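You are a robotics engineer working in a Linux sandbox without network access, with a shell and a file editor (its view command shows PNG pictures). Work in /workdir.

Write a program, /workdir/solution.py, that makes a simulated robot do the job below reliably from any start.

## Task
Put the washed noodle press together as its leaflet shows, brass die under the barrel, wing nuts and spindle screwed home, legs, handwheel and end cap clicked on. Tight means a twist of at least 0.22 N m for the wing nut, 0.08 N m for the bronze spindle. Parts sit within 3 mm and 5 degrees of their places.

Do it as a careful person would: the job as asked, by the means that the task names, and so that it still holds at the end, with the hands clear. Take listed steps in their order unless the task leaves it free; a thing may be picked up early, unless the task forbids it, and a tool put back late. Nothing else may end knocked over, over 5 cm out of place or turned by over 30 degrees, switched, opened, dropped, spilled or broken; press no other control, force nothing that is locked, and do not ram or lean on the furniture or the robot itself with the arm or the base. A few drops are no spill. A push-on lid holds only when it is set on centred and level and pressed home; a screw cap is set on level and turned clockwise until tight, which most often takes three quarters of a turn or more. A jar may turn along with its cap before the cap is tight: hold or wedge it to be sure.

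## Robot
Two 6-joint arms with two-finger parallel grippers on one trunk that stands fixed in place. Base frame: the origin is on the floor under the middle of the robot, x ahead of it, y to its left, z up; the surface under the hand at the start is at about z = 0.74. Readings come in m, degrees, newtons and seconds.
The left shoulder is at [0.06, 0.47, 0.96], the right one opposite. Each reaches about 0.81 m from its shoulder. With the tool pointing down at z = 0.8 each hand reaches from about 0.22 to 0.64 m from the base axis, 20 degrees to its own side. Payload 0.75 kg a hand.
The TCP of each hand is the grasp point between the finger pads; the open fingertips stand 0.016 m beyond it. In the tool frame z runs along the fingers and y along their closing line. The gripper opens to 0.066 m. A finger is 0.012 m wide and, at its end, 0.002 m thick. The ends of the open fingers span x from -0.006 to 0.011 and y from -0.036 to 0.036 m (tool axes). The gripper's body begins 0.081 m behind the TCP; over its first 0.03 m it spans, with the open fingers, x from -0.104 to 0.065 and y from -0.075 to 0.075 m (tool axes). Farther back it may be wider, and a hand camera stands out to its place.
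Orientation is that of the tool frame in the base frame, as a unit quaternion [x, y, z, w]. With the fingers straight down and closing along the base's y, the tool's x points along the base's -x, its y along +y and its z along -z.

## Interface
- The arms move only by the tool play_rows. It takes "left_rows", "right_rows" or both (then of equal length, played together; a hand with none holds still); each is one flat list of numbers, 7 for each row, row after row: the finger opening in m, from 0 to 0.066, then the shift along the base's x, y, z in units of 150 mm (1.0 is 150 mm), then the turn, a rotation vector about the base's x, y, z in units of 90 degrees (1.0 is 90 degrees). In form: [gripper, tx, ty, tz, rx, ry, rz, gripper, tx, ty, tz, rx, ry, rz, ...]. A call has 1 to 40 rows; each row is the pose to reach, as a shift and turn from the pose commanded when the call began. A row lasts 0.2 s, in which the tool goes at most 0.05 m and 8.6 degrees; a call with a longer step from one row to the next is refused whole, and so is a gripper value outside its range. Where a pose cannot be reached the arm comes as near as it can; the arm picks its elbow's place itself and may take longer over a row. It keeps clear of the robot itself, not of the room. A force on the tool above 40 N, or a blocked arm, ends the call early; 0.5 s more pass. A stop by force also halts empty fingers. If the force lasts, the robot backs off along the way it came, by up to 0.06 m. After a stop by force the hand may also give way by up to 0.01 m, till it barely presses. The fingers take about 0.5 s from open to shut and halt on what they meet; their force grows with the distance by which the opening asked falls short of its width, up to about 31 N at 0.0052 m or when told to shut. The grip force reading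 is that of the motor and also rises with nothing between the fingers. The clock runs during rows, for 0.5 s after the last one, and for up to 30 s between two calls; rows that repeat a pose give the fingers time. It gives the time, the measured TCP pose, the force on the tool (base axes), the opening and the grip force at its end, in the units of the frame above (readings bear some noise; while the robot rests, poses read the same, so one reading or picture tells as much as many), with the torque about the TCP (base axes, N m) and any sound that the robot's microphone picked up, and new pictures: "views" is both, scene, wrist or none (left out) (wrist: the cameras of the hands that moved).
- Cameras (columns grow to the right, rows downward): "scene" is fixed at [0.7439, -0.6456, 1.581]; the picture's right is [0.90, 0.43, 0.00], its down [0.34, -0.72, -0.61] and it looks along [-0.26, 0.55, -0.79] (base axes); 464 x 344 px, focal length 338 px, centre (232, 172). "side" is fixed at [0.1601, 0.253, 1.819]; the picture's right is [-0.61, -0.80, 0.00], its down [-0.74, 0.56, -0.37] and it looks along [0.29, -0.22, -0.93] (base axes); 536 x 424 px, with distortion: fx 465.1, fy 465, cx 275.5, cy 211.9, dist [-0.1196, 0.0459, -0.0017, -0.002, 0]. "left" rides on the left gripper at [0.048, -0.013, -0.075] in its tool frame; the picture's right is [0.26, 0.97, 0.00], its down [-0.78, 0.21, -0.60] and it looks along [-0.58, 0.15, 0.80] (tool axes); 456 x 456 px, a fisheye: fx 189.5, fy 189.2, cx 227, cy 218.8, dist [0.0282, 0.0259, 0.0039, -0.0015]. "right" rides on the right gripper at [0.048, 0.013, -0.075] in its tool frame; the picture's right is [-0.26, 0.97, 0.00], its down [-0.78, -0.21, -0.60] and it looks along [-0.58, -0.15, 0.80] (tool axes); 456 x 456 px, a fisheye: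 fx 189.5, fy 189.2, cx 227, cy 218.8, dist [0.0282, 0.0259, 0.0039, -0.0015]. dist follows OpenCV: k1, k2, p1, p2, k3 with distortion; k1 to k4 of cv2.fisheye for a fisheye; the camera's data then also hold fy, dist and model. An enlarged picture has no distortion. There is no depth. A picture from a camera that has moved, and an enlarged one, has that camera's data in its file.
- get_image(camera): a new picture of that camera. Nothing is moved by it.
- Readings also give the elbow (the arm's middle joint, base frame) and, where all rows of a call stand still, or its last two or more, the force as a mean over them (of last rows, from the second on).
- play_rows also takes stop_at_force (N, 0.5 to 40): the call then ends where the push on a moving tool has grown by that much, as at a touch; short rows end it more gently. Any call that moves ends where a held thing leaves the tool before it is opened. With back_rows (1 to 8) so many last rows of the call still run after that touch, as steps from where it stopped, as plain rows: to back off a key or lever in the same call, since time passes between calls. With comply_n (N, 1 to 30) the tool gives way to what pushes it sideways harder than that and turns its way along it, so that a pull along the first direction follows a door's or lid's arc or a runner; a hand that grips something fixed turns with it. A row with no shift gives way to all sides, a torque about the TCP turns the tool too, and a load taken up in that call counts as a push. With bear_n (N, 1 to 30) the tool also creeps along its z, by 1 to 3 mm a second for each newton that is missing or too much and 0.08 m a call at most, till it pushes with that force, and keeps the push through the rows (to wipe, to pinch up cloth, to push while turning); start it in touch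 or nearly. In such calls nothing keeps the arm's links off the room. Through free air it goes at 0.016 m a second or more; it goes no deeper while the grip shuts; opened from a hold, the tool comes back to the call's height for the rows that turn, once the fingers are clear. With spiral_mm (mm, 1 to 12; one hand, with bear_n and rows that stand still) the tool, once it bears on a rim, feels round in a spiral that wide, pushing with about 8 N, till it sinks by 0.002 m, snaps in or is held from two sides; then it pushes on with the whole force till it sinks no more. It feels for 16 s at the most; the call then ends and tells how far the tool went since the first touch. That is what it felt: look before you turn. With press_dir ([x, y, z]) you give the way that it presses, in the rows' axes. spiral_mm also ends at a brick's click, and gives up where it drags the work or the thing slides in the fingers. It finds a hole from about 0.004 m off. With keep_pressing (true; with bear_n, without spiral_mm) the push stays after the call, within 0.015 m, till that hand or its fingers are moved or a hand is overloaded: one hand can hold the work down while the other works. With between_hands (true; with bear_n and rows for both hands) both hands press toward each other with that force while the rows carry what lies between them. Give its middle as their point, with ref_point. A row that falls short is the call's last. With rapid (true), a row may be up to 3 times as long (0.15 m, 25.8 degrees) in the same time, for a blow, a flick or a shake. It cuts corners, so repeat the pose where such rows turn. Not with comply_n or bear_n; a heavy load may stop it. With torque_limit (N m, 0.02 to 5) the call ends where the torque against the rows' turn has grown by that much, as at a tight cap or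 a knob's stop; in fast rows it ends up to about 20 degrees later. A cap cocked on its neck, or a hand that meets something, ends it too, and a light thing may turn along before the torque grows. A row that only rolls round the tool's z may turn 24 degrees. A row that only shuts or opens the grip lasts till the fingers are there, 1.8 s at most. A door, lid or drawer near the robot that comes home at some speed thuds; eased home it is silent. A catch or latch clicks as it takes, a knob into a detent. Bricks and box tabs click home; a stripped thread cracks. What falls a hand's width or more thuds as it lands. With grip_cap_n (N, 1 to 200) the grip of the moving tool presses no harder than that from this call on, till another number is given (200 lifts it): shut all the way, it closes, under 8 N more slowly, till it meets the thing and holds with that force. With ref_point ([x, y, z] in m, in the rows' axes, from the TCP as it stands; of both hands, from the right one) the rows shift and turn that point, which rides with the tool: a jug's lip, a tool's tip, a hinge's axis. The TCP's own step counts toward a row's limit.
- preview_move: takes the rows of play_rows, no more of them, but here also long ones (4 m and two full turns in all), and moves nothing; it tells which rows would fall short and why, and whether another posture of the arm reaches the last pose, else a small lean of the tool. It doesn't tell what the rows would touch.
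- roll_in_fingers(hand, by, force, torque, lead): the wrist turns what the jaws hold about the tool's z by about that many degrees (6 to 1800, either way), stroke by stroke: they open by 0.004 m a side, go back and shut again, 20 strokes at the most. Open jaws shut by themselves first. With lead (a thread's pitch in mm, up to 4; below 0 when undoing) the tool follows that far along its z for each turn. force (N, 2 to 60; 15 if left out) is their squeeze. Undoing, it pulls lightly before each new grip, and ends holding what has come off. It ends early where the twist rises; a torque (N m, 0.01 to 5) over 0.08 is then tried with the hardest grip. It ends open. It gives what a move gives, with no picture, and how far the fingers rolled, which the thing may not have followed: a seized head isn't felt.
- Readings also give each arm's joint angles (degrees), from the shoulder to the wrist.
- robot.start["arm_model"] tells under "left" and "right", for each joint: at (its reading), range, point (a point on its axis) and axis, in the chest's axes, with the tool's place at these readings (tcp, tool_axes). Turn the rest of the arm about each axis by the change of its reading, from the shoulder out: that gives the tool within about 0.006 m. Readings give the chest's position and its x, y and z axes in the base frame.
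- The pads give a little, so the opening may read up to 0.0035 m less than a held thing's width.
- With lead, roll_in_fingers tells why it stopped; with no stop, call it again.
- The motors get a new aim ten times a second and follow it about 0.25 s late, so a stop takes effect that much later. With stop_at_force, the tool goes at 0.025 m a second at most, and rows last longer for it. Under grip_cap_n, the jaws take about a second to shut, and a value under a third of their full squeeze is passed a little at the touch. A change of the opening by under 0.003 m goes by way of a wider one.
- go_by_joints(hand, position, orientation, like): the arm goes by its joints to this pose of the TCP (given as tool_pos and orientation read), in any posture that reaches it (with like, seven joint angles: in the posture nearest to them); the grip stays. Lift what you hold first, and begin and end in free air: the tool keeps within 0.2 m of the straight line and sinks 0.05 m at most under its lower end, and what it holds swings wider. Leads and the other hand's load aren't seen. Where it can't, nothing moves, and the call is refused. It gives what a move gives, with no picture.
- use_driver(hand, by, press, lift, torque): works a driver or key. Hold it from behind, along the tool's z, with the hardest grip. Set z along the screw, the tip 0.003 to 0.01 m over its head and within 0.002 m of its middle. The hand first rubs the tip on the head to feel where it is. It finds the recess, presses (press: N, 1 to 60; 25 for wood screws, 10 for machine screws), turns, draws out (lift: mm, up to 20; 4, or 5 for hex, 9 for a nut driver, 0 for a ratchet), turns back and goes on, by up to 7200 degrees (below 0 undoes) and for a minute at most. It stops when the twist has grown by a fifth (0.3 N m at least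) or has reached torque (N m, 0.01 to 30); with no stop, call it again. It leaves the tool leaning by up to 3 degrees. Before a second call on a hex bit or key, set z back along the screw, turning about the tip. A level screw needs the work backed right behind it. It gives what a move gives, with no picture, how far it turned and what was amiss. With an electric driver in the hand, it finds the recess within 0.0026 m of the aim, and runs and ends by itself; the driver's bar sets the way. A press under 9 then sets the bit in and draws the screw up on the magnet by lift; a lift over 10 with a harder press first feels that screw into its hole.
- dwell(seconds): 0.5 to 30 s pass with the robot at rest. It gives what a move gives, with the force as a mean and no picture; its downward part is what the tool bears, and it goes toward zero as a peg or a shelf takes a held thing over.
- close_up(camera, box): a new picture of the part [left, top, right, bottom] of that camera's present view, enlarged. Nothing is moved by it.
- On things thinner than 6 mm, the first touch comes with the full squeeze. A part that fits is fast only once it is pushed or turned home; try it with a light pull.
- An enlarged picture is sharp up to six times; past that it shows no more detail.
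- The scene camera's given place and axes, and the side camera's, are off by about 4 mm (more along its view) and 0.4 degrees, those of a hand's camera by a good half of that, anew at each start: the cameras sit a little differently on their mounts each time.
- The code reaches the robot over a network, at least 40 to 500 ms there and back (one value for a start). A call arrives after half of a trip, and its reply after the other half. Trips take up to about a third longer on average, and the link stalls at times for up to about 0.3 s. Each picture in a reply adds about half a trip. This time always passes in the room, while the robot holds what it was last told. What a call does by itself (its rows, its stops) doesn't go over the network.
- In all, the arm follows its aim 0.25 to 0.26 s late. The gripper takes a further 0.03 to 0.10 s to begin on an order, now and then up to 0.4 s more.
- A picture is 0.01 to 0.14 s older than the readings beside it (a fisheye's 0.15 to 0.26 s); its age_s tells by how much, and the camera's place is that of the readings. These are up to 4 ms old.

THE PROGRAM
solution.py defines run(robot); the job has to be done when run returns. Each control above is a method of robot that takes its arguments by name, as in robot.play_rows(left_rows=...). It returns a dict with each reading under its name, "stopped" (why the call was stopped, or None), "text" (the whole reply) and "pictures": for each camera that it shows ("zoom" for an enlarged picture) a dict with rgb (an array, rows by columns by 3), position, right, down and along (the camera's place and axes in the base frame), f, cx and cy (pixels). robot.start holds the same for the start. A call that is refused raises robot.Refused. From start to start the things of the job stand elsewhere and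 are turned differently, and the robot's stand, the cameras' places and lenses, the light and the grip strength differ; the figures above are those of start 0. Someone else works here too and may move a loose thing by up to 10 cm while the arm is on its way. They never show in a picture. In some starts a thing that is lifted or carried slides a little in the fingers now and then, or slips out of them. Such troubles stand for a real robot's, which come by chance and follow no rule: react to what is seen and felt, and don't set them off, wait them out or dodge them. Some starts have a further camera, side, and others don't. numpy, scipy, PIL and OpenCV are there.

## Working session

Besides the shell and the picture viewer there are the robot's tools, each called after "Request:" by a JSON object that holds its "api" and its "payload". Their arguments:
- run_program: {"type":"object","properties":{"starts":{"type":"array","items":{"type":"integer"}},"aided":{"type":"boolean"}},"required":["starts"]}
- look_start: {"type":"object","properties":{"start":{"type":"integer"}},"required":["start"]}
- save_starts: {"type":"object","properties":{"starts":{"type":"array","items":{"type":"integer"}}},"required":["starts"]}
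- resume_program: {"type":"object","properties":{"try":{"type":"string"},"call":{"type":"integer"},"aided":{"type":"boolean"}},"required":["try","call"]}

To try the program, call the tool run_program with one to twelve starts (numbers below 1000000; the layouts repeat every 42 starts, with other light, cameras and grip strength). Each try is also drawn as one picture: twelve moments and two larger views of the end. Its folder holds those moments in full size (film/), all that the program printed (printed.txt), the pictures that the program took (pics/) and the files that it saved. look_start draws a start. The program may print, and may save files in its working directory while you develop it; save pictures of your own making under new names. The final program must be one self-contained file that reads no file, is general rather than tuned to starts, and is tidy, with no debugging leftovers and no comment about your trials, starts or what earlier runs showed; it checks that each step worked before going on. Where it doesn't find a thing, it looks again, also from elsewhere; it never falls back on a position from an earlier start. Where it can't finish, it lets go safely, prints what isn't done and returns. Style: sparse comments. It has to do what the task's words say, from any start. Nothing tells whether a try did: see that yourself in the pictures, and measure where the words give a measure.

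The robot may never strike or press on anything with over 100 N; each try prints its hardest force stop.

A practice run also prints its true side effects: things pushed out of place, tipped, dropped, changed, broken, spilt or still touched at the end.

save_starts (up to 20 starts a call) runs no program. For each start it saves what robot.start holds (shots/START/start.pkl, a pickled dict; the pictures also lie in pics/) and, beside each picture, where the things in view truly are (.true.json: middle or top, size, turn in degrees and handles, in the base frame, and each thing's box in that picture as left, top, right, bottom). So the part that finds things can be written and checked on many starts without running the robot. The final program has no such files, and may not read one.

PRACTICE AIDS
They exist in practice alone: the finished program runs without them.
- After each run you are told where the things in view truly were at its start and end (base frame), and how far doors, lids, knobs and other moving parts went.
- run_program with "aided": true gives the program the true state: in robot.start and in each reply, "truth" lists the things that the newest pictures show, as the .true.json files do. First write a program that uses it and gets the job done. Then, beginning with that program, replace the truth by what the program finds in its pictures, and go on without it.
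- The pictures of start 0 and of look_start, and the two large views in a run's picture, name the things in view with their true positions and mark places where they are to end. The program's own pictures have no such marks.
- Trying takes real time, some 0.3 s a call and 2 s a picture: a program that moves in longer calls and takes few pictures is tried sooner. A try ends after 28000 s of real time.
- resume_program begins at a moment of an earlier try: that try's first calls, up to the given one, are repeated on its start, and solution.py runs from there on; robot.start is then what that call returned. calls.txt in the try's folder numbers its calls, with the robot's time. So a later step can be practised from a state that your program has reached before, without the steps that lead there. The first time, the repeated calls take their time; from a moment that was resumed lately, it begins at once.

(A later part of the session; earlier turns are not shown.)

```bash
cd /workdir && cat src/e_search.py
```

```text
# ---------------------------------------------------------------- finding the parts

# Brightness, red against green and blue against green, as logarithms relative to the bench:
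# the dull and the glossy look of each paint, and the spread about them.
PAINTS = {
    "white": ((0.15, 0.22, -0.14), (0.6, 0.25, -0.15), (0.3, 0.12, 0.11)),
    "grey": ((-0.1, 0.17, -0.1), (0.45, 0.24, -0.14), (0.35, 0.1, 0.09)),
    "black": ((-1.3, 0.18, -0.06), (-0.5, 0.2, -0.08), (0.4, 0.14, 0.11)),
    "brass": ((-0.4, 0.38, -0.95), (0.1, 0.28, -0.55), (0.45, 0.17, 0.22)),
    "bronze": ((-0.9, 0.5, -0.55), (0.1, 0.45, -0.65), (0.5, 0.22, 0.3)),
    "orange": ((-0.25, 0.65, -0.6), (0.05, 0.45, -0.47), (0.4, 0.18, 0.16)),
    "green": ((-0.55, -0.22, -0.31), (-0.1, 0.02, -0.16), (0.35, 0.12, 0.08)),
    "blue": ((-0.3, -0.36, 0.36), (0.05, -0.06, 0.14), (0.3, 0.15, 0.09)),
    "red": ((-0.8, 1.5, -0.27), (0.0, 0.58, -0.11), (0.5, 0.25, 0.16)),
    "mirror": ((-0.6, -0.07, 0.05), (-0.1, 0.15, -0.07), (0.4, 0.15, 0.11)),
    "bench": ((-0.6, -0.06, 0.05), (0.2, 0.09, -0.05), (0.2, 0.1, 0.075)),
    "steel": ((-1.0, 0.15, -0.05), (0.4, 0.2, -0.11), (0.4, 0.12, 0.1)),
}


class Kind:
    """A sort of part: its shape, paint, how many there are, after what turn it looks the same, and its weight."""

    def __init__(self, name, shape, paint, count=1, period=0.0, rests=0.0, weight=0.3):
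        self.name, self.shape, self.paint, self.count, self.weight = name, SHAPES[shape], paint, count, weight
        self.period, self.rests = period * DEG, BENCH + rests
        low, high = self.shape.low, self.shape.high
        P = np.random.default_rng(0).uniform(low - [0.012, 0.012, 0], high + [0.012, 0.012, 0], (9000, 3))
        d = self.shape.distance(P)
        self.inner, self.outer = P[d < max(d.min() / 2, -2 * MM)][:40], P[(d > 4 * MM) & (d < 10 * MM)][:160]
        self.size = float(max(high[:2]))
        self.large = self.size > 0.06
        self.faintest = 0.3 if paint == "steel" else 0.42
        self.slender, self.stance, self.handicap = high[2] > 4 * self.size, np.eye(4), 0.0

    @property
    def fallen(self):
        """A slender kind as it is searched for when it lies on its side."""
        kind = copy.copy(self)
        kind.stance, kind.period, kind.large = shifted(ON_SIDE, [self.shape.middle[2], 0, self.size]), 2 * np.pi, True
        kind.handicap = 0.12 if self.paint == "mirror" else 0.0
        return kind


KINDS = {k.name: k for k in (
    Kind("base", "base", "green", period=360), Kind("table", "table", "grey", period=180, weight=7.4),
    Kind("yoke", "yoke", "green", period=180, weight=2.1), Kind("handwheel", "wheel", "red"), Kind("dish", "dish", "white"),
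    Kind("seal", "seal", "orange", rests=0.01), Kind("lid", "lid", "blue"), Kind("barrel", "barrel", "mirror", weight=2.4),
    Kind("piston", "piston", "white"), Kind("brass die", "die", "brass", weight=2), Kind("black die", "die", "black"),
    Kind("white die", "die", "white"), Kind("spindle", "spindle", "bronze", weight=1.2), Kind("holder", "holder", "white", period=90),
    Kind("leg", "leg", "mirror", 4, weight=1.7), Kind("end cap", "cap", "black"), Kind("wing nut", "nut", "steel", 2, period=180))}

WORK_AREA = np.array([[0.27, -0.53], [0.79, 0.55]])


def grid(xs, ys, z):
    return np.stack(np.broadcast_arrays(xs[:, None], ys[None], z), -1)


def bench_colour(view):
    P = grid(np.arange(*WORK_AREA[:, 0], 0.006), np.arange(*WORK_AREA[:, 1], 0.006), BENCH).reshape(-1, 3)
    P = P[view.inside(view.project(P))]
    c = view.colours(P) if len(P) else np.zeros((0, 3))
    c = c[(c[:, 2] > 1.12 * c[:, 0] + 4) & (c[:, 2] > 0.9 * c[:, 1])]
    return np.median(c, 0).astype(np.float32) if len(c) > 20 else None


def tones_of(rgb, bench):
    f = np.log((rgb.astype(np.float32) + 12) / (bench + 12))
    return np.stack([f.mean(-1), f[..., 0] - f[..., 1], f[..., 2] - f[..., 1]], -1)


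def paint_match(tones, paint):
    dull, glossy, spread = np.array(PAINTS[paint], np.float32)
    d, run = (tones - dull) / spread, (glossy - dull) / spread
    d -= np.clip(d @ run / (run @ run), 0, 1)[..., None] * run
    return np.exp(-0.5 * np.minimum(np.einsum("...i,...i", d, d), 6) ** 2)


class Sheet:
    """What one camera sees, laid flat on the bench at a pixel to the millimetre."""

    CORNER, SIZE, WAYS = np.array([0.16, -0.58]), (720, 1240), 8

    def __init__(self, views):
        self.eye = views[0].eye.copy()
        self.weight = np.zeros(self.SIZE, np.float32)
        self.tones = np.zeros(self.SIZE + (3,), np.float16)
        self.lines = np.zeros((self.WAYS,) + self.SIZE, np.int8)
        self.painted = None
        for view in views:
            self.add(view)
        self.bands = np.array([cv2.blur(cv2.dilate(line.astype(np.int16), np.ones((7, 7))), (5, 5)) for line in self.lines], np.int8)

    @classmethod
    def places(cls):
        return grid(*(cls.CORNER[k] + np.arange(cls.SIZE[k]) * MM for k in (0, 1)), 0.0)

    def add(self, view):
        P = grid(*(self.CORNER[k] + (np.arange(0, self.SIZE[k], 4) + 1.5) * MM for k in (0, 1)), BENCH)
        uv = view.project(P)
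        seen, bench = view.inside(uv), bench_colour(view)
        seen[seen] = ~view.hidden(P[seen], [])
        if seen.sum() < 50 or bench is None:
            return
        du, dv = np.gradient(uv, axis=(0, 1))
        sharp = np.sqrt(np.abs(du[..., 0] * dv[..., 1] - du[..., 1] * dv[..., 0])) / 4
        rows, cols = np.nonzero(seen)
        part = np.s_[rows.min():rows.max() + 1, cols.min():cols.max() + 1]
        area = tuple(slice(s.start * 4, s.stop * 4) for s in part)

        def fine(a):
            return cv2.resize(a[part].astype(np.float32), None, fx=4, fy=4)

        weight = fine(np.minimum(sharp, 1 + sharp / 20)) * (fine(seen) > 0.99)
        rgb = cv2.remap(view.rgb, fine(uv), None, cv2.INTER_LINEAR, borderMode=cv2.BORDER_REPLICATE)
        tones = tones_of(rgb, bench)
        image = cv2.GaussianBlur(tones * np.float32([1, 0.6, 0.6]), (0, 0), 0.7)
        gx, gy = (cv2.Sobel(image, cv2.CV_32F, k, 1 - k, ksize=3, scale=1 / 8) for k in (0, 1))
        xx, xy, yy = ((a * b).sum(-1) for a, b in ((gx, gx), (gx, gy), (gy, gy)))
        total = xx + yy + 1e-9
        strength = total / (total + (0.04 * np.clip(weight, 0.4, 1)) ** 2)
        better = weight > self.weight[area]
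        for k in range(self.WAYS):
            c, s = np.cos(k * np.pi / self.WAYS), np.sin(k * np.pi / self.WAYS)
            line = (strength * ((c * c * yy - 2 * c * s * xy + s * s * xx) / total) ** 4).astype(np.float32)
            line = cv2.dilate(line, np.ones((2, 2))) - cv2.GaussianBlur(line, (0, 0), 5)
            self.lines[k][area][better] = (line[better] * 120).astype(np.int8)
        self.tones[area][better], self.weight[area][better] = tones[better], weight[better]

    def cast(self, P):
        """Where points fall on the sheet, and how far that moves when they do."""
        gain = (self.eye[2] - BENCH) / np.maximum(self.eye[2] - P[..., 2:], 0.01)
        return (self.eye[:2] + (P[..., :2] - self.eye[:2]) * gain - self.CORNER) / MM, gain / MM

    def cover(self, shape, T):
        """Takes what a known thing hides out of the search."""
        a = np.arange(24) * np.pi / 12
        for at, z0, z1, half, boxy, _ in shape.solids:
            ring = np.c_[np.cos(a), np.sin(a)]
            ring = at + (np.sign(ring + 1e-6) if boxy else ring) * (half + 2.5 * MM)
            P = apply(T, np.vstack([np.c_[ring, 0 * a + z] for z in (z0, z1 + 2 * MM)]))
            cv2.fillConvexPoly(self.weight, cv2.convexHull(np.clip(self.cast(P)[0][:, ::-1], -4e3, 4e3).astype(np.int32)), 0)

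    def paint(self, paint):
        if self.painted is None or self.painted[0] != paint:
            half = paint_match(self.tones[::2, ::2].astype(np.float32), paint)
            self.painted = paint, cv2.resize(half, None, fx=2, fy=2)
        return self.painted[1]

    def cells(self, P, moves):
        at, gain = self.cast(P)
        at = (at.astype(np.float32) + 0.5 + gain.astype(np.float32) * moves[:, None].astype(np.float32)).astype(np.int32)
        return np.clip(at[..., 0], 0, self.SIZE[0] - 1) * self.SIZE[1] + np.clip(at[..., 1], 0, self.SIZE[1] - 1)

    def mean(self, values, cells, offset=0):
        w = self.weight.ravel()[cells]
        known = w > 0
        return (values.ravel()[cells + offset] * known).sum(1) / np.maximum(known.sum(1), 0.6 * cells.shape[1] + 1e-6), w.mean(1)

    def score(self, kind, T, moves, rough=False):
        """How well the part at T, moved by each of moves, agrees with the sheet; and how well that is seen."""
        T = T @ kind.stance
        shape, paint, eye = kind.shape, self.paint(kind.paint), apply(inv(T), self.eye)
        inner, weight = self.mean(paint, self.cells(apply(T, kind.inner), moves))
        beside = ~shape.hides(kind.outer + 0.3 * unit(kind.outer - eye), eye, 3 * MM)
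        outer = self.mean(paint, self.cells(apply(T, kind.outer[beside][:30]), moves))[0] if beside.any() else 0
        P, D = thinned(*shape.edges(eye), 150)
        keep = ~shape.hides(P, eye, -0.12 * MM)
        P, D = thinned(apply(T, P[keep]), D[keep] @ T[:3, :3].T, 90 if kind.large else 60)
        run = self.cast(P + D * MM)[0] - self.cast(P)[0]
        way = np.rint(np.arctan2(run[:, 1], run[:, 0]) * self.WAYS / np.pi).astype(int) % self.WAYS
        edges = self.mean(self.bands if rough else self.lines, self.cells(P, moves), way * self.weight.size)[0] / 120
        return edges + 0.5 * inner - (0.35 * outer if kind.paint != "mirror" else 0), weight


def weighed(scores, weights):
    """The cameras' common verdict; glare in one of them does not outvote a clear view."""
    scores, weights = np.array(scores), np.array(weights) ** 2
    mean = (scores * weights).sum(0) / np.maximum(weights.sum(0), 0.1)
    return np.maximum(mean, (scores * (weights > 0.2)).max(0) - 0.1)


def scan(sheets, kind, area):
    """The places in the area where the part might stand, best first."""
    large = kind.large
    step = 5 * MM if large else 2 * MM
    xs, ys = (np.arange(*area[:, k], step) for k in (0, 1))
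    places = grid(xs, ys, 0.0)[..., :2]
    turns = np.arange(0, min(kind.period, np.pi), (6 if large else 30) * DEG) if kind.period else [0.0]
    core = apply(kind.stance, kind.inner[:10]) * [0.3 if large else 1, 0.3 if large else 1, 1]
    scores, weights = np.zeros((2, len(sheets), len(turns), len(xs), len(ys)), np.float32)
    for n, sheet in enumerate(sheets):
        span = int(max((0.35 if large else 0.22) * (sheet.eye[2] - BENCH), 0.05) / step)
        for i, j in itertools.product(range(0, len(xs), span), range(0, len(ys), span)):
            tile = places[i:i + span, j:j + span]
            centre = tile.mean((0, 1))
            moves = (tile - centre).reshape(-1, 2)
            cells = sheet.cells(apply(flat(*centre, kind.rests), core), moves)
            match, weight = sheet.mean(sheet.paint(kind.paint), cells)
            weights[n, :, i:i + span, j:j + span] = weight.reshape(tile.shape[:2])
            rows, cols = np.nonzero(match.reshape(tile.shape[:2]) > 0.25)
            for k, turn in enumerate(turns if len(rows) else []):
                moves = tile[rows, cols] - centre
                scores[n, k, i + rows, j + cols] = sheet.score(kind, flat(*centre, kind.rests, turn), moves, large)[0]
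        for k in range(0 if large else len(turns)):
            scores[n, k] = cv2.dilate(scores[n, k], np.ones((3, 3)))
    total = weighed(scores, weights)
    best, found = cv2.GaussianBlur(total.max(0), (3, 3), 0.6), []
    for _ in range(kind.count + (2 if large else 3)):
        i, j = np.unravel_index(best.argmax(), best.shape)
        if best[i, j] > 0.12:
            found.append(flat(*places[i, j], kind.rests, turns[total[:, i, j].argmax()]))
        best[np.linalg.norm(places - places[i, j], axis=-1) < max(0.012, 0.3 * kind.size)] = 0
    return found


def sharpen(sheets, kind, T):
    """The best pose near T, and its score."""
    large = kind.large
    steps = np.arange(-8, 8.1, 1.33) if large else np.arange(-5, 5.1)
    moves = grid(steps * MM, steps * MM, 0.0)[..., :2].reshape(-1, 2)
    turns = np.arange(-6, 6.1, 1.5) if large else np.arange(-24, 25, 8) if kind.period else np.zeros(1)
    scores, weights, poses = [], [], []
    for sheet in sheets:
        tries = [sheet.score(kind, spin(T, turn * DEG), moves) for turn in turns]
        k, n = np.unravel_index(np.argmax([score for score, _ in tries]), (len(turns), len(moves)))
        scores.append(tries[k][0][n])
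        weights.append(tries[k][1][n])
        poses.append([*moves[n], turns[k] * DEG])
    x, y, turn = np.average(poses, 0, np.array(weights) ** 2 * np.maximum(scores, 0.01) ** 4 + 1e-12)
    return float(weighed(scores, weights)), spin(shifted(T, [x, y, 0]), turn)


def search(sheets, kind, area=WORK_AREA):
    """Scores and poses of the likeliest places of the part, best first."""
    starts = scan(sheets, kind, area)
    if kind.period > np.pi:
        starts = [spin(T, k * np.pi) for T in starts[:3] for k in range(2)]
    found = (sharpen(sheets, kind, T) for T in starts)
    return sorted(((score - kind.handicap, T @ kind.stance) for score, T in found), key=lambda f: -f[0])
```

```bash
cd /workdir && sed -n 1,270p src/f_plan.py
```

```text
# ---------------------------------------------------------------- room to move

FAR = 0.03
LEAST_ROOM, LEAST_MARGIN = 3 * MM, 3 * MM
CLUTTER_HEIGHT = 0.05


class Thing:
    """A thing with its pose: in the room, or in the hand while it is held."""

    def __init__(self, kind, pose, shape=None):
        self.kind, self.pose, self.shape = kind, pose, shape or kind.shape
        self.name, self.faintest = (kind.name, kind.faintest) if kind else ("", 0.0)
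        self.fitted, self.quality, self.refuted = False, 0.0, []

    @property
    def body(self):
        return self.shape, self.pose


class Scene:
    """The known things, and a map of where anything else stands."""

    def __init__(self):
        self.things, self.daring = [], 0.0
        self.apart = np.full(Sheet.SIZE, 1.0, np.float32)
        self.height = np.full(Sheet.SIZE, CLUTTER_HEIGHT, np.float32)
        self.bare = np.zeros(Sheet.SIZE, np.float32)

    def named(self, name):
        return [t for t in self.things if t.name == name]

    @contextlib.contextmanager
    def changed(self, added=(), gone=()):
        before = self.things
        self.things = [t for t in before if t not in gone and t not in added] + list(added)
        try:
            yield
        finally:
            self.things = before

    def covers(self, but=None):
        return [(t.shape, t.pose, -0.12 * MM) for t in self.things if t is not but]

    @staticmethod
    def footprint(thing):
        P = Sheet.places() + UP * (thing.pose[2, 3] + 4 * MM)
        near = np.linalg.norm(P - thing.pose[:3, 3], axis=-1) < 2 * thing.shape.radius + FAR
        near[near] = thing.shape.distance(apply(inv(thing.pose), P[near])) < 0.016
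        return near

    def add_found(self, thing):
        """Adds a thing that may have been taken for clutter."""
        self.things.append(thing)
        self.apart = cv2.distanceTransform(((self.apart > 0) | self.footprint(thing)).astype(np.uint8), cv2.DIST_L2, 3) * MM

    def map_clutter(self, sheets):
        seen = np.any([s.weight > 0 for s in sheets], 0)
        bench = np.any([(s.weight > 0) & (paint_match(s.tones.astype(np.float32), "bench") > 0.4) for s in sheets], 0)
        x, y, _ = np.moveaxis(Sheet.places(), -1, 0)
        own = np.any([self.footprint(thing) for thing in self.things], 0)
        odd = cv2.morphologyEx((seen & ~bench & ~own).astype(np.uint8), cv2.MORPH_OPEN, np.ones((5, 5)))
        known = cv2.morphologyEx((seen | own).astype(np.uint8), cv2.MORPH_CLOSE, np.ones((41, 41)))
        self.bare = cv2.distanceTransform(known * (1 - odd), cv2.DIST_L2, 3) * MM
        odd = cv2.morphologyEx(odd * (x > WORK_AREA[0, 0] + 0.01), cv2.MORPH_CLOSE, np.ones((13, 13)))
        depth = cv2.distanceTransform(odd, cv2.DIST_L2, 3) * MM
        odd[(y < -0.3) & (x < 0.66) & (depth < 0.025)] = 0
        self.apart = cv2.distanceTransform(1 - odd, cv2.DIST_L2, 3) * MM
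        self.height = np.clip(1.8 * depth * ((x > 0.62) & (np.abs(y) < 0.33)), CLUTTER_HEIGHT, 0.25)

    def lookup(self, table, P):
        at = np.clip(((P[..., :2] - Sheet.CORNER) / MM).astype(int), 0, np.array(Sheet.SIZE) - 1)
        return table[at[..., 0], at[..., 1]]

    def distances(self, P, target=None, bonus=0.0):
        """How far points lie from everything, up to FAR; from the middle of the target, bonus is added."""
        z = P[:, 2] - BENCH
        d = np.minimum(z, FAR)
        d = np.minimum(d, np.maximum(P[:, 0] - 0.19, z - 0.11))
        low = np.nonzero((z < CLUTTER_HEIGHT + FAR) | (P[:, 0] > 0.62))[0]
        above = z[low] - self.lookup(self.height, P[low])
        d[low] = np.minimum(d[low], np.hypot(self.lookup(self.apart, P[low]), np.maximum(above, 0)))
        x, y = P[:, 0].copy(), P[:, 1].copy()
        for thing in self.things:
            centre, span = apply(thing.pose, thing.shape.middle), np.abs(thing.pose[:3, :3]) @ (thing.shape.high - thing.shape.middle) + FAR
            near = np.nonzero((z < centre[2] + span[2] - BENCH) & (np.abs(x - centre[0]) < span[0]) & (np.abs(y - centre[1]) < span[1]))[0]
            if len(near):
                local = apply(inv(thing.pose), P[near])
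                spared = bonus[near % len(bonus)] * (np.hypot(*local[:, :2].T) < 0.043) if thing is target else 0
                d[near] = np.minimum(d[near], thing.shape.distance(local) + spared)
        return d

    def room(self, arm, poses, width, load=None, target=None, close=True):
        """The least room round the hand, forearm and load (shape, pose in the hand) at each tool pose."""
        poses = np.asarray(poses).reshape(-1, 4, 4)
        if len(poses) > 100:
            return np.concatenate([self.room(arm, part, width, load, target, close) for part in np.array_split(poses, len(poses) // 50)])
        P, allowed, pads = hand_skin(arm.hand, width)
        if load:
            P = np.vstack([P, apply(load[1], load[0].hull)])
        P = np.concatenate([P @ np.swapaxes(poses[:, :3, :3], 1, 2) + poses[:, None, :3, 3], arm.forearm(poses)], 1)
        allowed, bonus = (np.pad(a * close, (0, P.shape[1] - len(a))) for a in (allowed, pads * 7 * MM))
        d = self.distances(P.reshape(-1, 3), target, bonus).reshape(P.shape[:2])
        return np.where(d > -0.7 * MM, d + allowed + self.daring, d).min(1, initial=FAR)


def route(scene, arm, goal):
    """Joint angles, one set to a row, that take the arm clear of everything to the true pose goal."""
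    start, width, load = arm.true_of(arm.read), max(arm.opening, arm.width), arm.held and arm.held.body
    poses = [start, goal]
    for end in (start, goal):
        inward = unit((arm.shoulder - end[:3, 3]) * [1, 1, 0])
        backward = unit(-end[:3, 2] * [1, 1, 0] + 0.05 * inward)
        moves = [UP * up + inward * back for up, back in ((0.04, 0), (0.1, 0), (0.07, 0.05), (0.16, 0.04), (0.1, 0.13), (0.22, 0.13))]
        moves += [-0.05 * end[:3, 2], -0.11 * end[:3, 2], 0.06 * backward + 0.015 * UP, 0.11 * backward + 0.04 * UP]
        poses += [shifted(end, d) for d in moves]
        poses += [frame(arm.shoulder - inward * out + UP * up, tool_turn(np.arctan2(-inward[1], -inward[0]), 25 * DEG))
                  for out, up in ((0.4, 0.05), (0.42, 0.16))]
    poses = np.array(poses)
    poses = poses[(arm.margin(poses) > 0) | (np.arange(len(poses)) < 2)]
    nodes = arm.true_joints(poses)
    nodes[0], nodes[1] = arm.angles, arm.joints(arm.read_of(goal))
    ends = scene.room(arm, poses[:2], width, load, close=False)
    offsets = [gap(arm.rough_pose(nodes[k]), poses[k]) for k in (0, 1)]
    scale = np.array([0.55, 0.55, 0.4, 0.2, 0.22, 0.17])

    def length(a, b):
        return norm((nodes[a] - nodes[b]) * scale)

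    def leg(a, b):
        count = int(length(a, b) / 0.012) + 2
        qs = nodes[a] + np.linspace(0, 1, count)[:, None] * (nodes[b] - nodes[a])
        away = np.linalg.norm((qs[:, None] - nodes[:2]) * scale, axis=-1)
        tools = arm.rough_pose(qs)
        tools[:, :3, 3] += np.exp(-away / 0.08) @ np.array(offsets)[:, :3]
        room = scene.room(arm, tools, width, load, close=False)
        needed = np.minimum(0.026, (np.minimum(ends, 0.012) - 2.5 * MM + 0.16 * np.maximum(away - 0.04, 0)).min(1))
        too_heavy = nodes[b, 1] < nodes[a, 1] - 0.2 * DEG and arm.overload(qs, arm.held).max() > OVERTAXED
        return qs, room, float((room - needed).min()) - too_heavy

    for slack in (0, 4 * MM, 9 * MM):
        queue, done = [(length(0, 1), 0.0, [0], [])], set()
        while queue:
            _, cost, path, legs = heapq.heappop(queue)
            if path[-1] in done:
                continue
            if len(path) > 1:
                qs, room, spare = leg(*path[-2:])
                if spare < -slack:
                    continue
                legs = legs + [(qs, room)]
            if path[-1] == 1:
                return paced(legs, scale)
            done.add(path[-1])
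            for n in set(range(len(nodes))) - done:
                total = cost + length(path[-1], n) + 0.02
                heapq.heappush(queue, (total + length(n, 1), total, path + [n], legs))
    raise Stuck(f"the {arm.hand} arm has no clear way")


def paced(legs, scale):
    """Rows along the legs: slow where room is short, at corners and at both ends."""
    rows = []
    for qs, room in legs:
        total = norm((qs[-1] - qs[0]) * scale) + 1e-6
        room = cv2.erode(room.astype(np.float32), np.ones((5, 1))).ravel()
        gone = 0.0
        while gone < total:
            pace = np.interp(np.interp(gone / total, np.linspace(0, 1, len(room)), room), [0.008, FAR], [0.007, 0.034])
            gone = min(total, gone + min(pace, 0.008 + 0.7 * gone, 0.003 + 0.45 * (total - gone)))
            rows.append(qs[0] + (qs[-1] - qs[0]) * gone / total)
    return rows


# ---------------------------------------------------------------- grasps

class Grasp:
    """The tool's pose in a part's frame, the part's width there, and the squeeze."""

    def __init__(self, pose, width, force, cost, play=22):
        self.pose, self.width, self.force, self.cost = pose, width * MM, force, cost
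        self.opening = min(OPEN, self.width + play * MM)
        self.release = min(OPEN, self.width + 10 * MM)


# Height of the lowest fingertip corner, depth of the part's axis on the pads, width (all mm) and squeeze (N).
PINCHES = {"leg": (32, 2, 22, 200), "table": (9.5, 10, 50.3, 200), "seal": (0, 11, 58.7, 9), "barrel": (40, 3, 58.3, 200),
           "piston": (60, 8, 18, 200), "lid": (7.5, 9, 58.3, 200), "yoke": (2, 8, 36, 200), "wing nut": (1.5, 10, 18, 200),
           "spindle": (33, 8, 29.7, 200), "handwheel": (10.7, 10, 27.9, 200), "end cap": (2, 9, 22, 200),
           "brass die": (10.5, 10, 44, 200), "black die": (8.5, 10, 44, 200), "white die": (8.5, 10, 44, 200)}


# Height of the face that the fingertips bear on, to click a part home or to pull it over the bench, and their opening (mm).
TOPS = {"leg": (60.1, 14), "handwheel": (17.2, 16), "end cap": (19.7, 4), "lid": (16.1, 30),
        "brass die": (18, 16), "black die": (18, 16), "white die": (18, 16)}


def pinch(tip, depth, tilt, azimuth=0.0, x=0.0):
    R = tool_turn(azimuth, tilt)
    z = tip + (16 - depth) * np.cos(tilt) + 4.5 * abs(np.sin(tilt))
    return frame((np.array([x, 0, z]) - R @ [2.5, 0, depth]) * MM, R)


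@functools.cache
def grasps_for(name):
    grasps = []
    for degrees in range(-20, 66, 5):
        tilt, cost = degrees * DEG, ((degrees - 22) / 25) ** 2
        if name == "dish":
            for side in (-1, 1):
                wall = frame((0, side * 35.5 * MM, 13 * MM), about(0, -side * 19 * DEG))
                grasps.append(Grasp(wall @ pinch(0, 9, tilt), 3, 200, cost, 17))
            continue
        tip, depth, width, force = PINCHES[name]
        if name == "table":
            past_posts = (80, 90, 100) if degrees > 30 else (20, 30, 40, 50, 130, 140, 150, 160) if degrees < 20 else ()
            grasps += [Grasp(pinch(tip, depth, tilt, a * DEG), width, force, cost) for a in past_posts]
        elif name == "yoke":
            for x, higher in itertools.product((0, -12, -24, -34, -46, -58), (0, 3, 6) if degrees > 45 else (0,)):
                grasps.append(Grasp(pinch(tip + higher, depth, tilt, 0, x), width, force, cost + (x / 12) ** 2 + higher, 30))
        else:
            grasps.append(Grasp(pinch(tip, depth, tilt), width, force, cost))
            if name == "barrel":
                grasps.append(Grasp(pinch(52, 8, tilt), width, force, cost + 0.5))
            if name == "wing nut":
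                grasps += [Grasp(pinch(tip, depth, tilt, a * DEG), width, force, cost + 1) for a in (-22, 22)]
                grasps.append(Grasp(pinch(4, 9, tilt, np.pi / 2), 37.6, 15, cost + 10, 18))
    if KINDS[name].slender:
        for degrees, side in itertools.product(range(30, 101, 10), (1, -1)):
            grasps.append(Grasp(pinch(tip, 10, side * degrees * DEG), width, force, 25 + ((degrees - 45) / 25) ** 2 - side))
    return grasps


@functools.cache
def holds_for(name):
    """Ways to pull a flat part over the bench: where along it the hand is, how far it may turn the part, and the grasps."""
    if name == "table":
        ways = itertools.product((45, 75), range(0, 51, 10), range(0, 360, 20))
        by_post = [Grasp(pinch(tip, 4, tilt * DEG, a * DEG, POST_X), 12.9, 200, 5 + tip / 50) for tip, tilt, a in ways]
        return [(0.0, 6 * DEG, grasps_for(name)), (POST_X * MM, 0.0, by_post)]
    if name == "yoke":
        ways = itertools.product((-20, 0, 20), range(30, 56, 5), range(30, 151, 15))
        on_top = [Grasp(pinch(19, 16, tilt * DEG, a * DEG, x), 16 / abs(np.cos(a * DEG)) if abs(a - 90) > 20 else 44, 0,
                        (x / 10) ** 2 + tilt / 30 + ((a - 90) / 25) ** 2, 0) for x, tilt, a in ways]
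        return [(0.0, 5 * DEG, on_top)]
    if name not in TOPS or KINDS[name].size < 0.02:
        return []
    (top, opening), ways = TOPS[name], itertools.product((0, -7), range(20, 56, 5), range(0, 180, 15))
    return [(0.0, 0.0, [Grasp(flat(0, 0, 0, a * DEG) @ pinch(top + 3, 16, tilt * DEG, 0, x), opening, 0, tilt / 30 - x / 4, 0) for x, tilt, a in ways])]


def turns_of(period, skews=(0.0,)):
    """The turns of a part that a grasp may go by, with their costs."""
    turns = np.arange(0, 2 * np.pi - 1e-6, period or 10 * DEG)
    return (turns[:, None] + skews).ravel(), np.tile((np.array(skews) / (9 * DEG)) ** 2, len(turns))


def rate(scene, arm, grasps, place, turns, target=None, rise=0.0, lifted=None):
    """For each grasp the least cost of working at the part's pose place, and the part's pose turned to suit."""
    turned = place @ np.array([flat(0, 0, 0, a) for a in turns[0]])
    tools = turned[None] @ np.array([g.pose for g in grasps])[:, None]
    raised = tools.copy()
    raised[..., 2, 3] += rise
    margin = np.minimum(arm.margin(tools), arm.margin(raised)) + scene.daring
    q = arm.true_joints(tools)
    costs = (np.maximum(0.045 - margin, 0) / 0.02) ** 2 + (q[..., 3] / 1.1) ** 2 + (q[..., 5] / 2.0) ** 2 + 0.03 / np.maximum(margin, 1e-4) + turns[1]
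    overload = arm.overload(q, lifted)
    costs += (np.maximum(overload + 0.7, 0) / 0.2) ** 2
    costs[(margin < LEAST_MARGIN) | (overload > 0)] = np.inf
    widths = np.array([g.opening if target else g.release for g in grasps])
```

```bash
cd /workdir && sed -n 270,526p src/f_plan.py
```

```text
    widths = np.array([g.opening if target else g.release for g in grasps])
    for width in set(widths):
        test = np.isfinite(costs) & (widths == width)[:, None]
        if test.any():
            room = np.minimum(scene.room(arm, tools[test], width, target=target), scene.room(arm, (tools[test] + raised[test]) / 2, width, target=target))
            costs[test] += np.where(room < LEAST_ROOM, np.inf, (np.maximum(0.016 - room, 0) / 0.005) ** 2 + 0.01 / np.maximum(room - 2 * MM, 1e-4))
    return costs.min(1), turned[costs.argmin(1)]


def rate_takes(scene, arms, thing):
    """Each arm's rates for taking a thing. A yoke may be gripped askew, as it then swings flat to the pads."""
    period, skews = (np.pi, [0.0, -15 * DEG, 15 * DEG]) if lying(thing.pose) else (thing.kind.period, [0.0])
    with scene.changed([thing]):
        for side in (-1, 1) if thing.name == "yoke" and thing.pose[2, 3] < BENCH + 0.01 else ():
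            skews += itertools.takewhile(lambda a: fits(scene, thing, spin(thing.pose, a), 5 * MM), side * DEG * np.array([10, 20, 30]))
        return [rate(scene, arm, grasps_for(thing.name), thing.pose, turns_of(period, skews), thing, 0.03, thing) for arm in arms]


def rate_puts(scene, arms, seat):
    return [rate(scene, arm, grasps_for(seat.name), seat.pose, turns_of(seat.period), None, seat.rise) for arm in arms]


def standoff(scene, arm, aim, width, target):
    """The shift from a grasp to a pose in free air along a straight way, and the least room on that way."""
    back, lengths, choices = -aim[:3, 2], np.arange(0.005, 0.16, 0.005), []
    for k, way in enumerate(unit([UP, UP + back, back, back * [1, 1, 0] + 0.4 * UP])):
        poses = np.array([shifted(aim, way * d) for d in lengths])
        tight = np.minimum.accumulate(scene.room(arm, poses, width, target=target))
        loose = scene.room(arm, poses, width, close=False)
        merit = 2 * np.minimum(tight, 0.011) + np.minimum(loose, 0.015) - 0.05 * lengths - 0.0004 * k
        barred = (lengths < 0.03) | (arm.margin(poses) + scene.daring < 0)
        best = (merit - barred).argmax()
        choices.append((merit[best] - barred[best], way * lengths[best], min(tight[best], loose[best]) - barred[best]))
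    return max(choices, key=lambda c: c[0])[1:]


def free_height(scene, arm, heights):
    """The first of these rises of the hand at which it and its load are clear of everything, or the last within reach."""
    poses = np.array([shifted(arm.true_of(arm.read), h * UP) for h in heights])
    poses = poses[:max(1, np.minimum.accumulate(arm.margin(poses) > -2 * MM).sum())]
    clear = scene.room(arm, poses, arm.width, arm.held.body, close=False) > 8 * MM
    return heights[clear.argmax() if clear.any() else len(poses) - 1]


def fits(scene, thing, T, room):
    """Whether the thing would stand free on the bench at T, or at each of an array of poses."""
    foot = thing.shape.hull[thing.shape.hull[:, 2] < 0.02] * [1, 1, 0] + UP * 6 * MM
    P = foot @ np.swapaxes(T[..., :3, :3], -1, -2) + T[..., None, :3, 3]
    lows = [other.shape.distance(apply(inv(other.pose), P.reshape(-1, 3))) for other in scene.things if other is not thing]
    return np.minimum(np.min(lows, 0).reshape(P.shape[:-1]), scene.lookup(scene.bare, P) + 3 * MM).min(-1) > room


def rests_for(scene, thing, on_side=False):
    """Free places on the bench that both arms reach, roomiest first."""
    P = grid(np.arange(0.3, 0.62, 0.01), np.arange(-0.3, 0.4, 0.01), BENCH).reshape(-1, 3)
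    room = scene.lookup(scene.bare, P)
    for other in scene.things:
        for z in (4 * MM, 12 * MM):
            room = np.minimum(room, other.shape.distance(apply(inv(other.pose), P + UP * z)))
    room, large = room - (thing.shape.radius if on_side else min(thing.shape.high[:2])), thing.kind.large
    merit, rests = np.minimum(room, 0.016 if large else 0.06) - 0.15 * np.hypot(P[:, 0] - 0.33, P[:, 1]), []
    merit[room < 0.011] = -np.inf
    while len(rests) < (8 if large or on_side else 10) and np.isfinite(merit.max()):
        place = P[merit.argmax()]
        turned = np.array([flat(*place, a) for a in (np.arange(0, np.pi, 5 * DEG) if thing.kind.period else [0])])
        turned = turned[fits(scene, thing, turned, 0.011)] if large else turned
        turned = list(turned[(len(turned) - 1) % 4 // 2::4])
        if on_side:
            turned += [flat(*place, a * DEG) @ thing.kind.fallen.stance for a in (-45, 45)]
        rests += [turned] * bool(turned)
        merit[np.linalg.norm(P - place, axis=1) < (0.04 if turned else 0.005)] = -np.inf
    return sum(rests, [])


def perches_for(scene, thing):
    """Poses of the table on top of the seal's stand, for when the bench has no place to change hands."""
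    for stand in [t for t in scene.things if t.shape is SHAPES["stand"] and thing.name == "table"]:
        pile = [t for t in scene.things if norm((t.pose - stand.pose)[:2, 3]) < 0.01]
        top = max(t.pose[2, 3] + t.shape.high[2] for t in pile)
        turned = np.array([flat(*stand.pose[:2, 3], top, a) for a in np.arange(0, np.pi, 10 * DEG)])
        with scene.changed(gone=pile):
            return list(turned[fits(scene, thing, turned, 0.009)])
    return []


# ---------------------------------------------------------------- plans

HOVER = 9 * MM
DETOUR = 7.0


class Seat:
    """Where a part goes: its pose, the heights above it (mm) where it meets an opening, and the part that takes it up."""

    def __init__(self, name, pose, entries=(), host=None, click=False, clear=0.0, force=0, any_way_round=False, slack=1.0):
        self.name, self.pose, self.entries, self.host = name, pose, [e * MM for e in entries], host
        self.period = 0.0 if any_way_round else KINDS[name].period
        self.click, self.force, self.slack = click, 11 if click else force, slack
        self.clear = max([clear * MM] + self.entries)
        self.rise = self.clear + HOVER
        self.meant, self.part = None, None


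class Plan:
    """One arm takes a thing, turned as source, with a grasp and carries or drags it to goal: its seat or a rest."""

    def __init__(self, cost=np.inf, thing=None, arm=None, grasp=None, source=None, goal=None):
        self.cost, self.thing, self.arm, self.grasp, self.source, self.goal = cost, thing, arm, grasp, source, goal
        self.resting = self.dragging = False
        self.gripped, self.taken, self.tries = 0.0, None, 0


def cheapest(plans):
    return min(plans, key=lambda p: p.cost, default=Plan())


def way_cost(scene, plan, there, turned, width):
    """The cost of the open hand's way to or from a thing."""
    with scene.changed([there]):
        room = standoff(scene, plan.arm, turned @ plan.grasp.pose, width, there)[1]
    return np.inf if room < 2 * MM else (max(0.007 - room, 0) / 0.002) ** 2


def best_plan(scene, arms, thing, takes, puts):
    """The cheapest carry in which the open hand also has a way to the thing and away from it."""
    grasps, best = grasps_for(thing.name), Plan()
    plans = [Plan(cost + grasp.cost, thing, arm, grasp, source, goal) for arm, (take, sources), (put, goals) in zip(arms, takes, puts)
             for cost, grasp, source, goal in zip(take + put, grasps, sources, goals)]
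    for plan in sorted(plans, key=lambda p: p.cost)[:12]:
        if plan.cost < best.cost:
            plan.cost += way_cost(scene, plan, thing, plan.source, plan.grasp.opening)
            plan.cost += way_cost(scene, plan, Thing(thing.kind, plan.goal), plan.goal, plan.grasp.release)
            best = cheapest([best, plan])
    return best


def ease(scene, arms, thing):
    """The cost of lifting a thing and setting it down again."""
    takes = rate_takes(scene, arms, thing)
    with scene.changed(gone=[thing]):
        return best_plan(scene, arms, thing, takes, takes).cost


def drags_for(scene, arm, thing):
    """Straight pulls over free bench, each with the cheapest hold that has reach and room all the way."""
    for (x, most_turn, holds), source in itertools.product(holds_for(thing.name), (thing.pose, spin(thing.pose, np.pi))):
        with scene.changed([thing]):
            costs = rate(scene, arm, holds, source, turns_of(2 * np.pi), thing)[0] + [hold.cost for hold in holds]
        plans = [Plan(costs[k], thing, arm, holds[k], source) for k in np.argsort(costs)[:8] if np.isfinite(costs[k])]
        for plan in plans:
            plan.cost += way_cost(scene, plan, thing, source, plan.grasp.opening)
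        plans = sorted((p for p in plans if np.isfinite(p.cost)), key=lambda p: p.cost)[:4]
        pivot = apply(source, [x, 0, 0])
        back = unit((arm.shoulder - pivot) * [1, 1, 0])
        for swing, turn in itertools.product(np.linspace(-0.7, 0.7, 5), np.unique(np.linspace(-1, 1, 5) * most_turn)):
            left = plans
            for step in range(1, 19 if plans else 0):
                goal = nudged(source, np.r_[rot(UP * swing) @ back * 0.01 * step, UP * turn * step], pivot)
                if not fits(scene, thing, goal, min(step, 4) * 2 * MM):
                    break
                left = list(itertools.dropwhile(lambda p: not passable(scene, p, goal), left))
                if not left:
                    break
                if step in (4, 7, 10, 14, 18):
                    drag = copy.copy(left[0])
                    drag.goal, drag.dragging, drag.cost = goal, True, drag.cost + 0.1 * step + abs(turn) * step
                    yield drag


def passable(scene, plan, T):
    tool = T @ plan.grasp.pose
    return plan.arm.margin(tool) + scene.daring > 0 and scene.room(plan.arm, tool, plan.grasp.opening)[0] > 4 * MM


def least(*rates):
    """The least sum of these rates that one arm gets with one grasp."""
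    return min(sum(costs for costs, _ in own).min() for own in zip(*rates))


def by_rest(scene, arms, thing, takes, puts, plan, rests):
    """A carry to a rest on the way to the seat, if that beats the plan. It counts on further rests if there is no other way."""
    def stop_at(rest, onward):
        first = best_plan(scene, arms, thing, takes, downs(rest))
        first.cost, first.resting = first.cost + DETOUR + onward, True
        return first

    downs = functools.cache(lambda rest: rate_puts(scene, arms, Seat(rest.name, rest.pose)))
    ups = {rest: rate_takes(scene, arms, rest) for rest in (Thing(thing.kind, T) for T in rests)}
    onward = {}
    for rest in sorted(ups, key=lambda rest: least(ups[rest], puts)):
        if least(takes) + least(ups[rest], puts) + DETOUR + 1 < plan.cost:
            onward[rest] = best_plan(scene, arms, rest, ups[rest], puts).cost
            plan = cheapest([plan, stop_at(rest, onward[rest])])
    if np.isfinite(plan.cost) or not onward:
        return plan
    for _ in range(2):
        later = {rest: min(least(up, downs(last)) + DETOUR + cost for last, cost in onward.items()) for rest, up in ups.items()}
        onward = {rest: min(cost, onward.get(rest, np.inf)) for rest, cost in later.items()}
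    return cheapest(stop_at(rest, cost) for rest, cost in onward.items() if np.isfinite(cost))


def by_drag(scene, arms, thing, takes, puts, plan):
    """A pull toward the robot, if that beats the plan. What is hard to lift is pulled nearer even with no carry in view."""
    floor = least(puts)
    for drag in sorted((drag for arm in arms for drag in drags_for(scene, arm, thing)), key=lambda drag: drag.cost):
        drag.cost += DETOUR
        if drag.cost + floor > plan.cost:
            break
        stand_in, onward = Thing(thing.kind, drag.goal), np.inf
        there = rate_takes(scene, arms, stand_in)
        if least(takes) > 2 * DETOUR:
            onward = floor + min(2 * least(there) + 4 * DETOUR, 100 * (1 + norm(drag.goal[:3, 3] - drag.arm.shoulder)))
        if drag.cost + least(there, puts) < plan.cost:
            onward = min(onward, best_plan(scene, arms, stand_in, there, puts).cost)
        drag.cost += onward
        plan = cheapest([plan, drag])
    return plan


def plan_move(scene, arms, thing, seat):
    """The plan that takes the thing to its seat; or, where that is much better, first to another place on the bench."""
    takes = rate_takes(scene, arms, thing)
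    with scene.changed(gone=[thing]):
        puts = rate_puts(scene, arms, seat)
        plan = best_plan(scene, arms, thing, takes, puts)
        floor = min((put + [g.cost for g in grasps_for(thing.name)]).min() for put, _ in puts)
        if plan.cost > least(takes) + floor + DETOUR + 2:
            plan = by_rest(scene, arms, thing, takes, puts, plan, rests_for(scene, thing, lying(thing.pose)))
        if np.isinf(plan.cost):
            plan = by_rest(scene, arms, thing, takes, puts, plan, perches_for(scene, thing))
        if thing.pose[2, 3] < BENCH + 0.01 and plan.cost > floor + (3 if thing.kind.large else 6) * DETOUR:
            plan = by_drag(scene, arms, thing, takes, puts, plan)
    return plan


def plan_tamp(scene, arms, thing):
    height, opening = TOPS[thing.name]
    holds = [Grasp(pinch(height + 2, 16, tilt * DEG, 0, 4), opening, 0, tilt / 15, 0) for tilt in range(10, 61, 5)]
    return cheapest(Plan(cost + hold.cost, thing, arm, hold, source) for arm in arms
                    for hold, cost, source in zip(holds, *rate(scene, arm, holds, thing.pose, turns_of(0), thing)))


def replan(scene, plan, seat):
    """Suits a carry to how the thing has come to lie in the hand; turns to a rest if the seat is out of reach or refuses."""
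    arm, held, grasp = plan.arm, plan.thing, copy.copy(plan.grasp)
    grasp.pose, options = inv(held.pose), []
    places = [] if plan.resting else [(seat, 200.0 * (plan.tries > 1))]
    for place, extra in places + [(Seat(held.name, T), 100.0) for T in rests_for(scene, held)]:
        costs, goals = rate(scene, arm, [grasp], place.pose, turns_of(place.period), None, place.rise)
        options.append((costs[0] + extra, goals[0], place is not seat))
    if plan.source[2, 3] < BENCH + 0.015:
        back = plan.source @ inv(plan.taken) @ held.pose
        options.append((150.0, shifted(back, UP * max(0.0, plan.source[2, 3] - apply(back, held.shape.hull)[:, 2].min())), True))
    options = [option for option in options if np.isfinite(option[0])]
    if not options:
        raise Stuck(f"there is no place to set the {held.name} down")
    _, plan.goal, plan.resting = min(options, key=lambda option: option[0])
```

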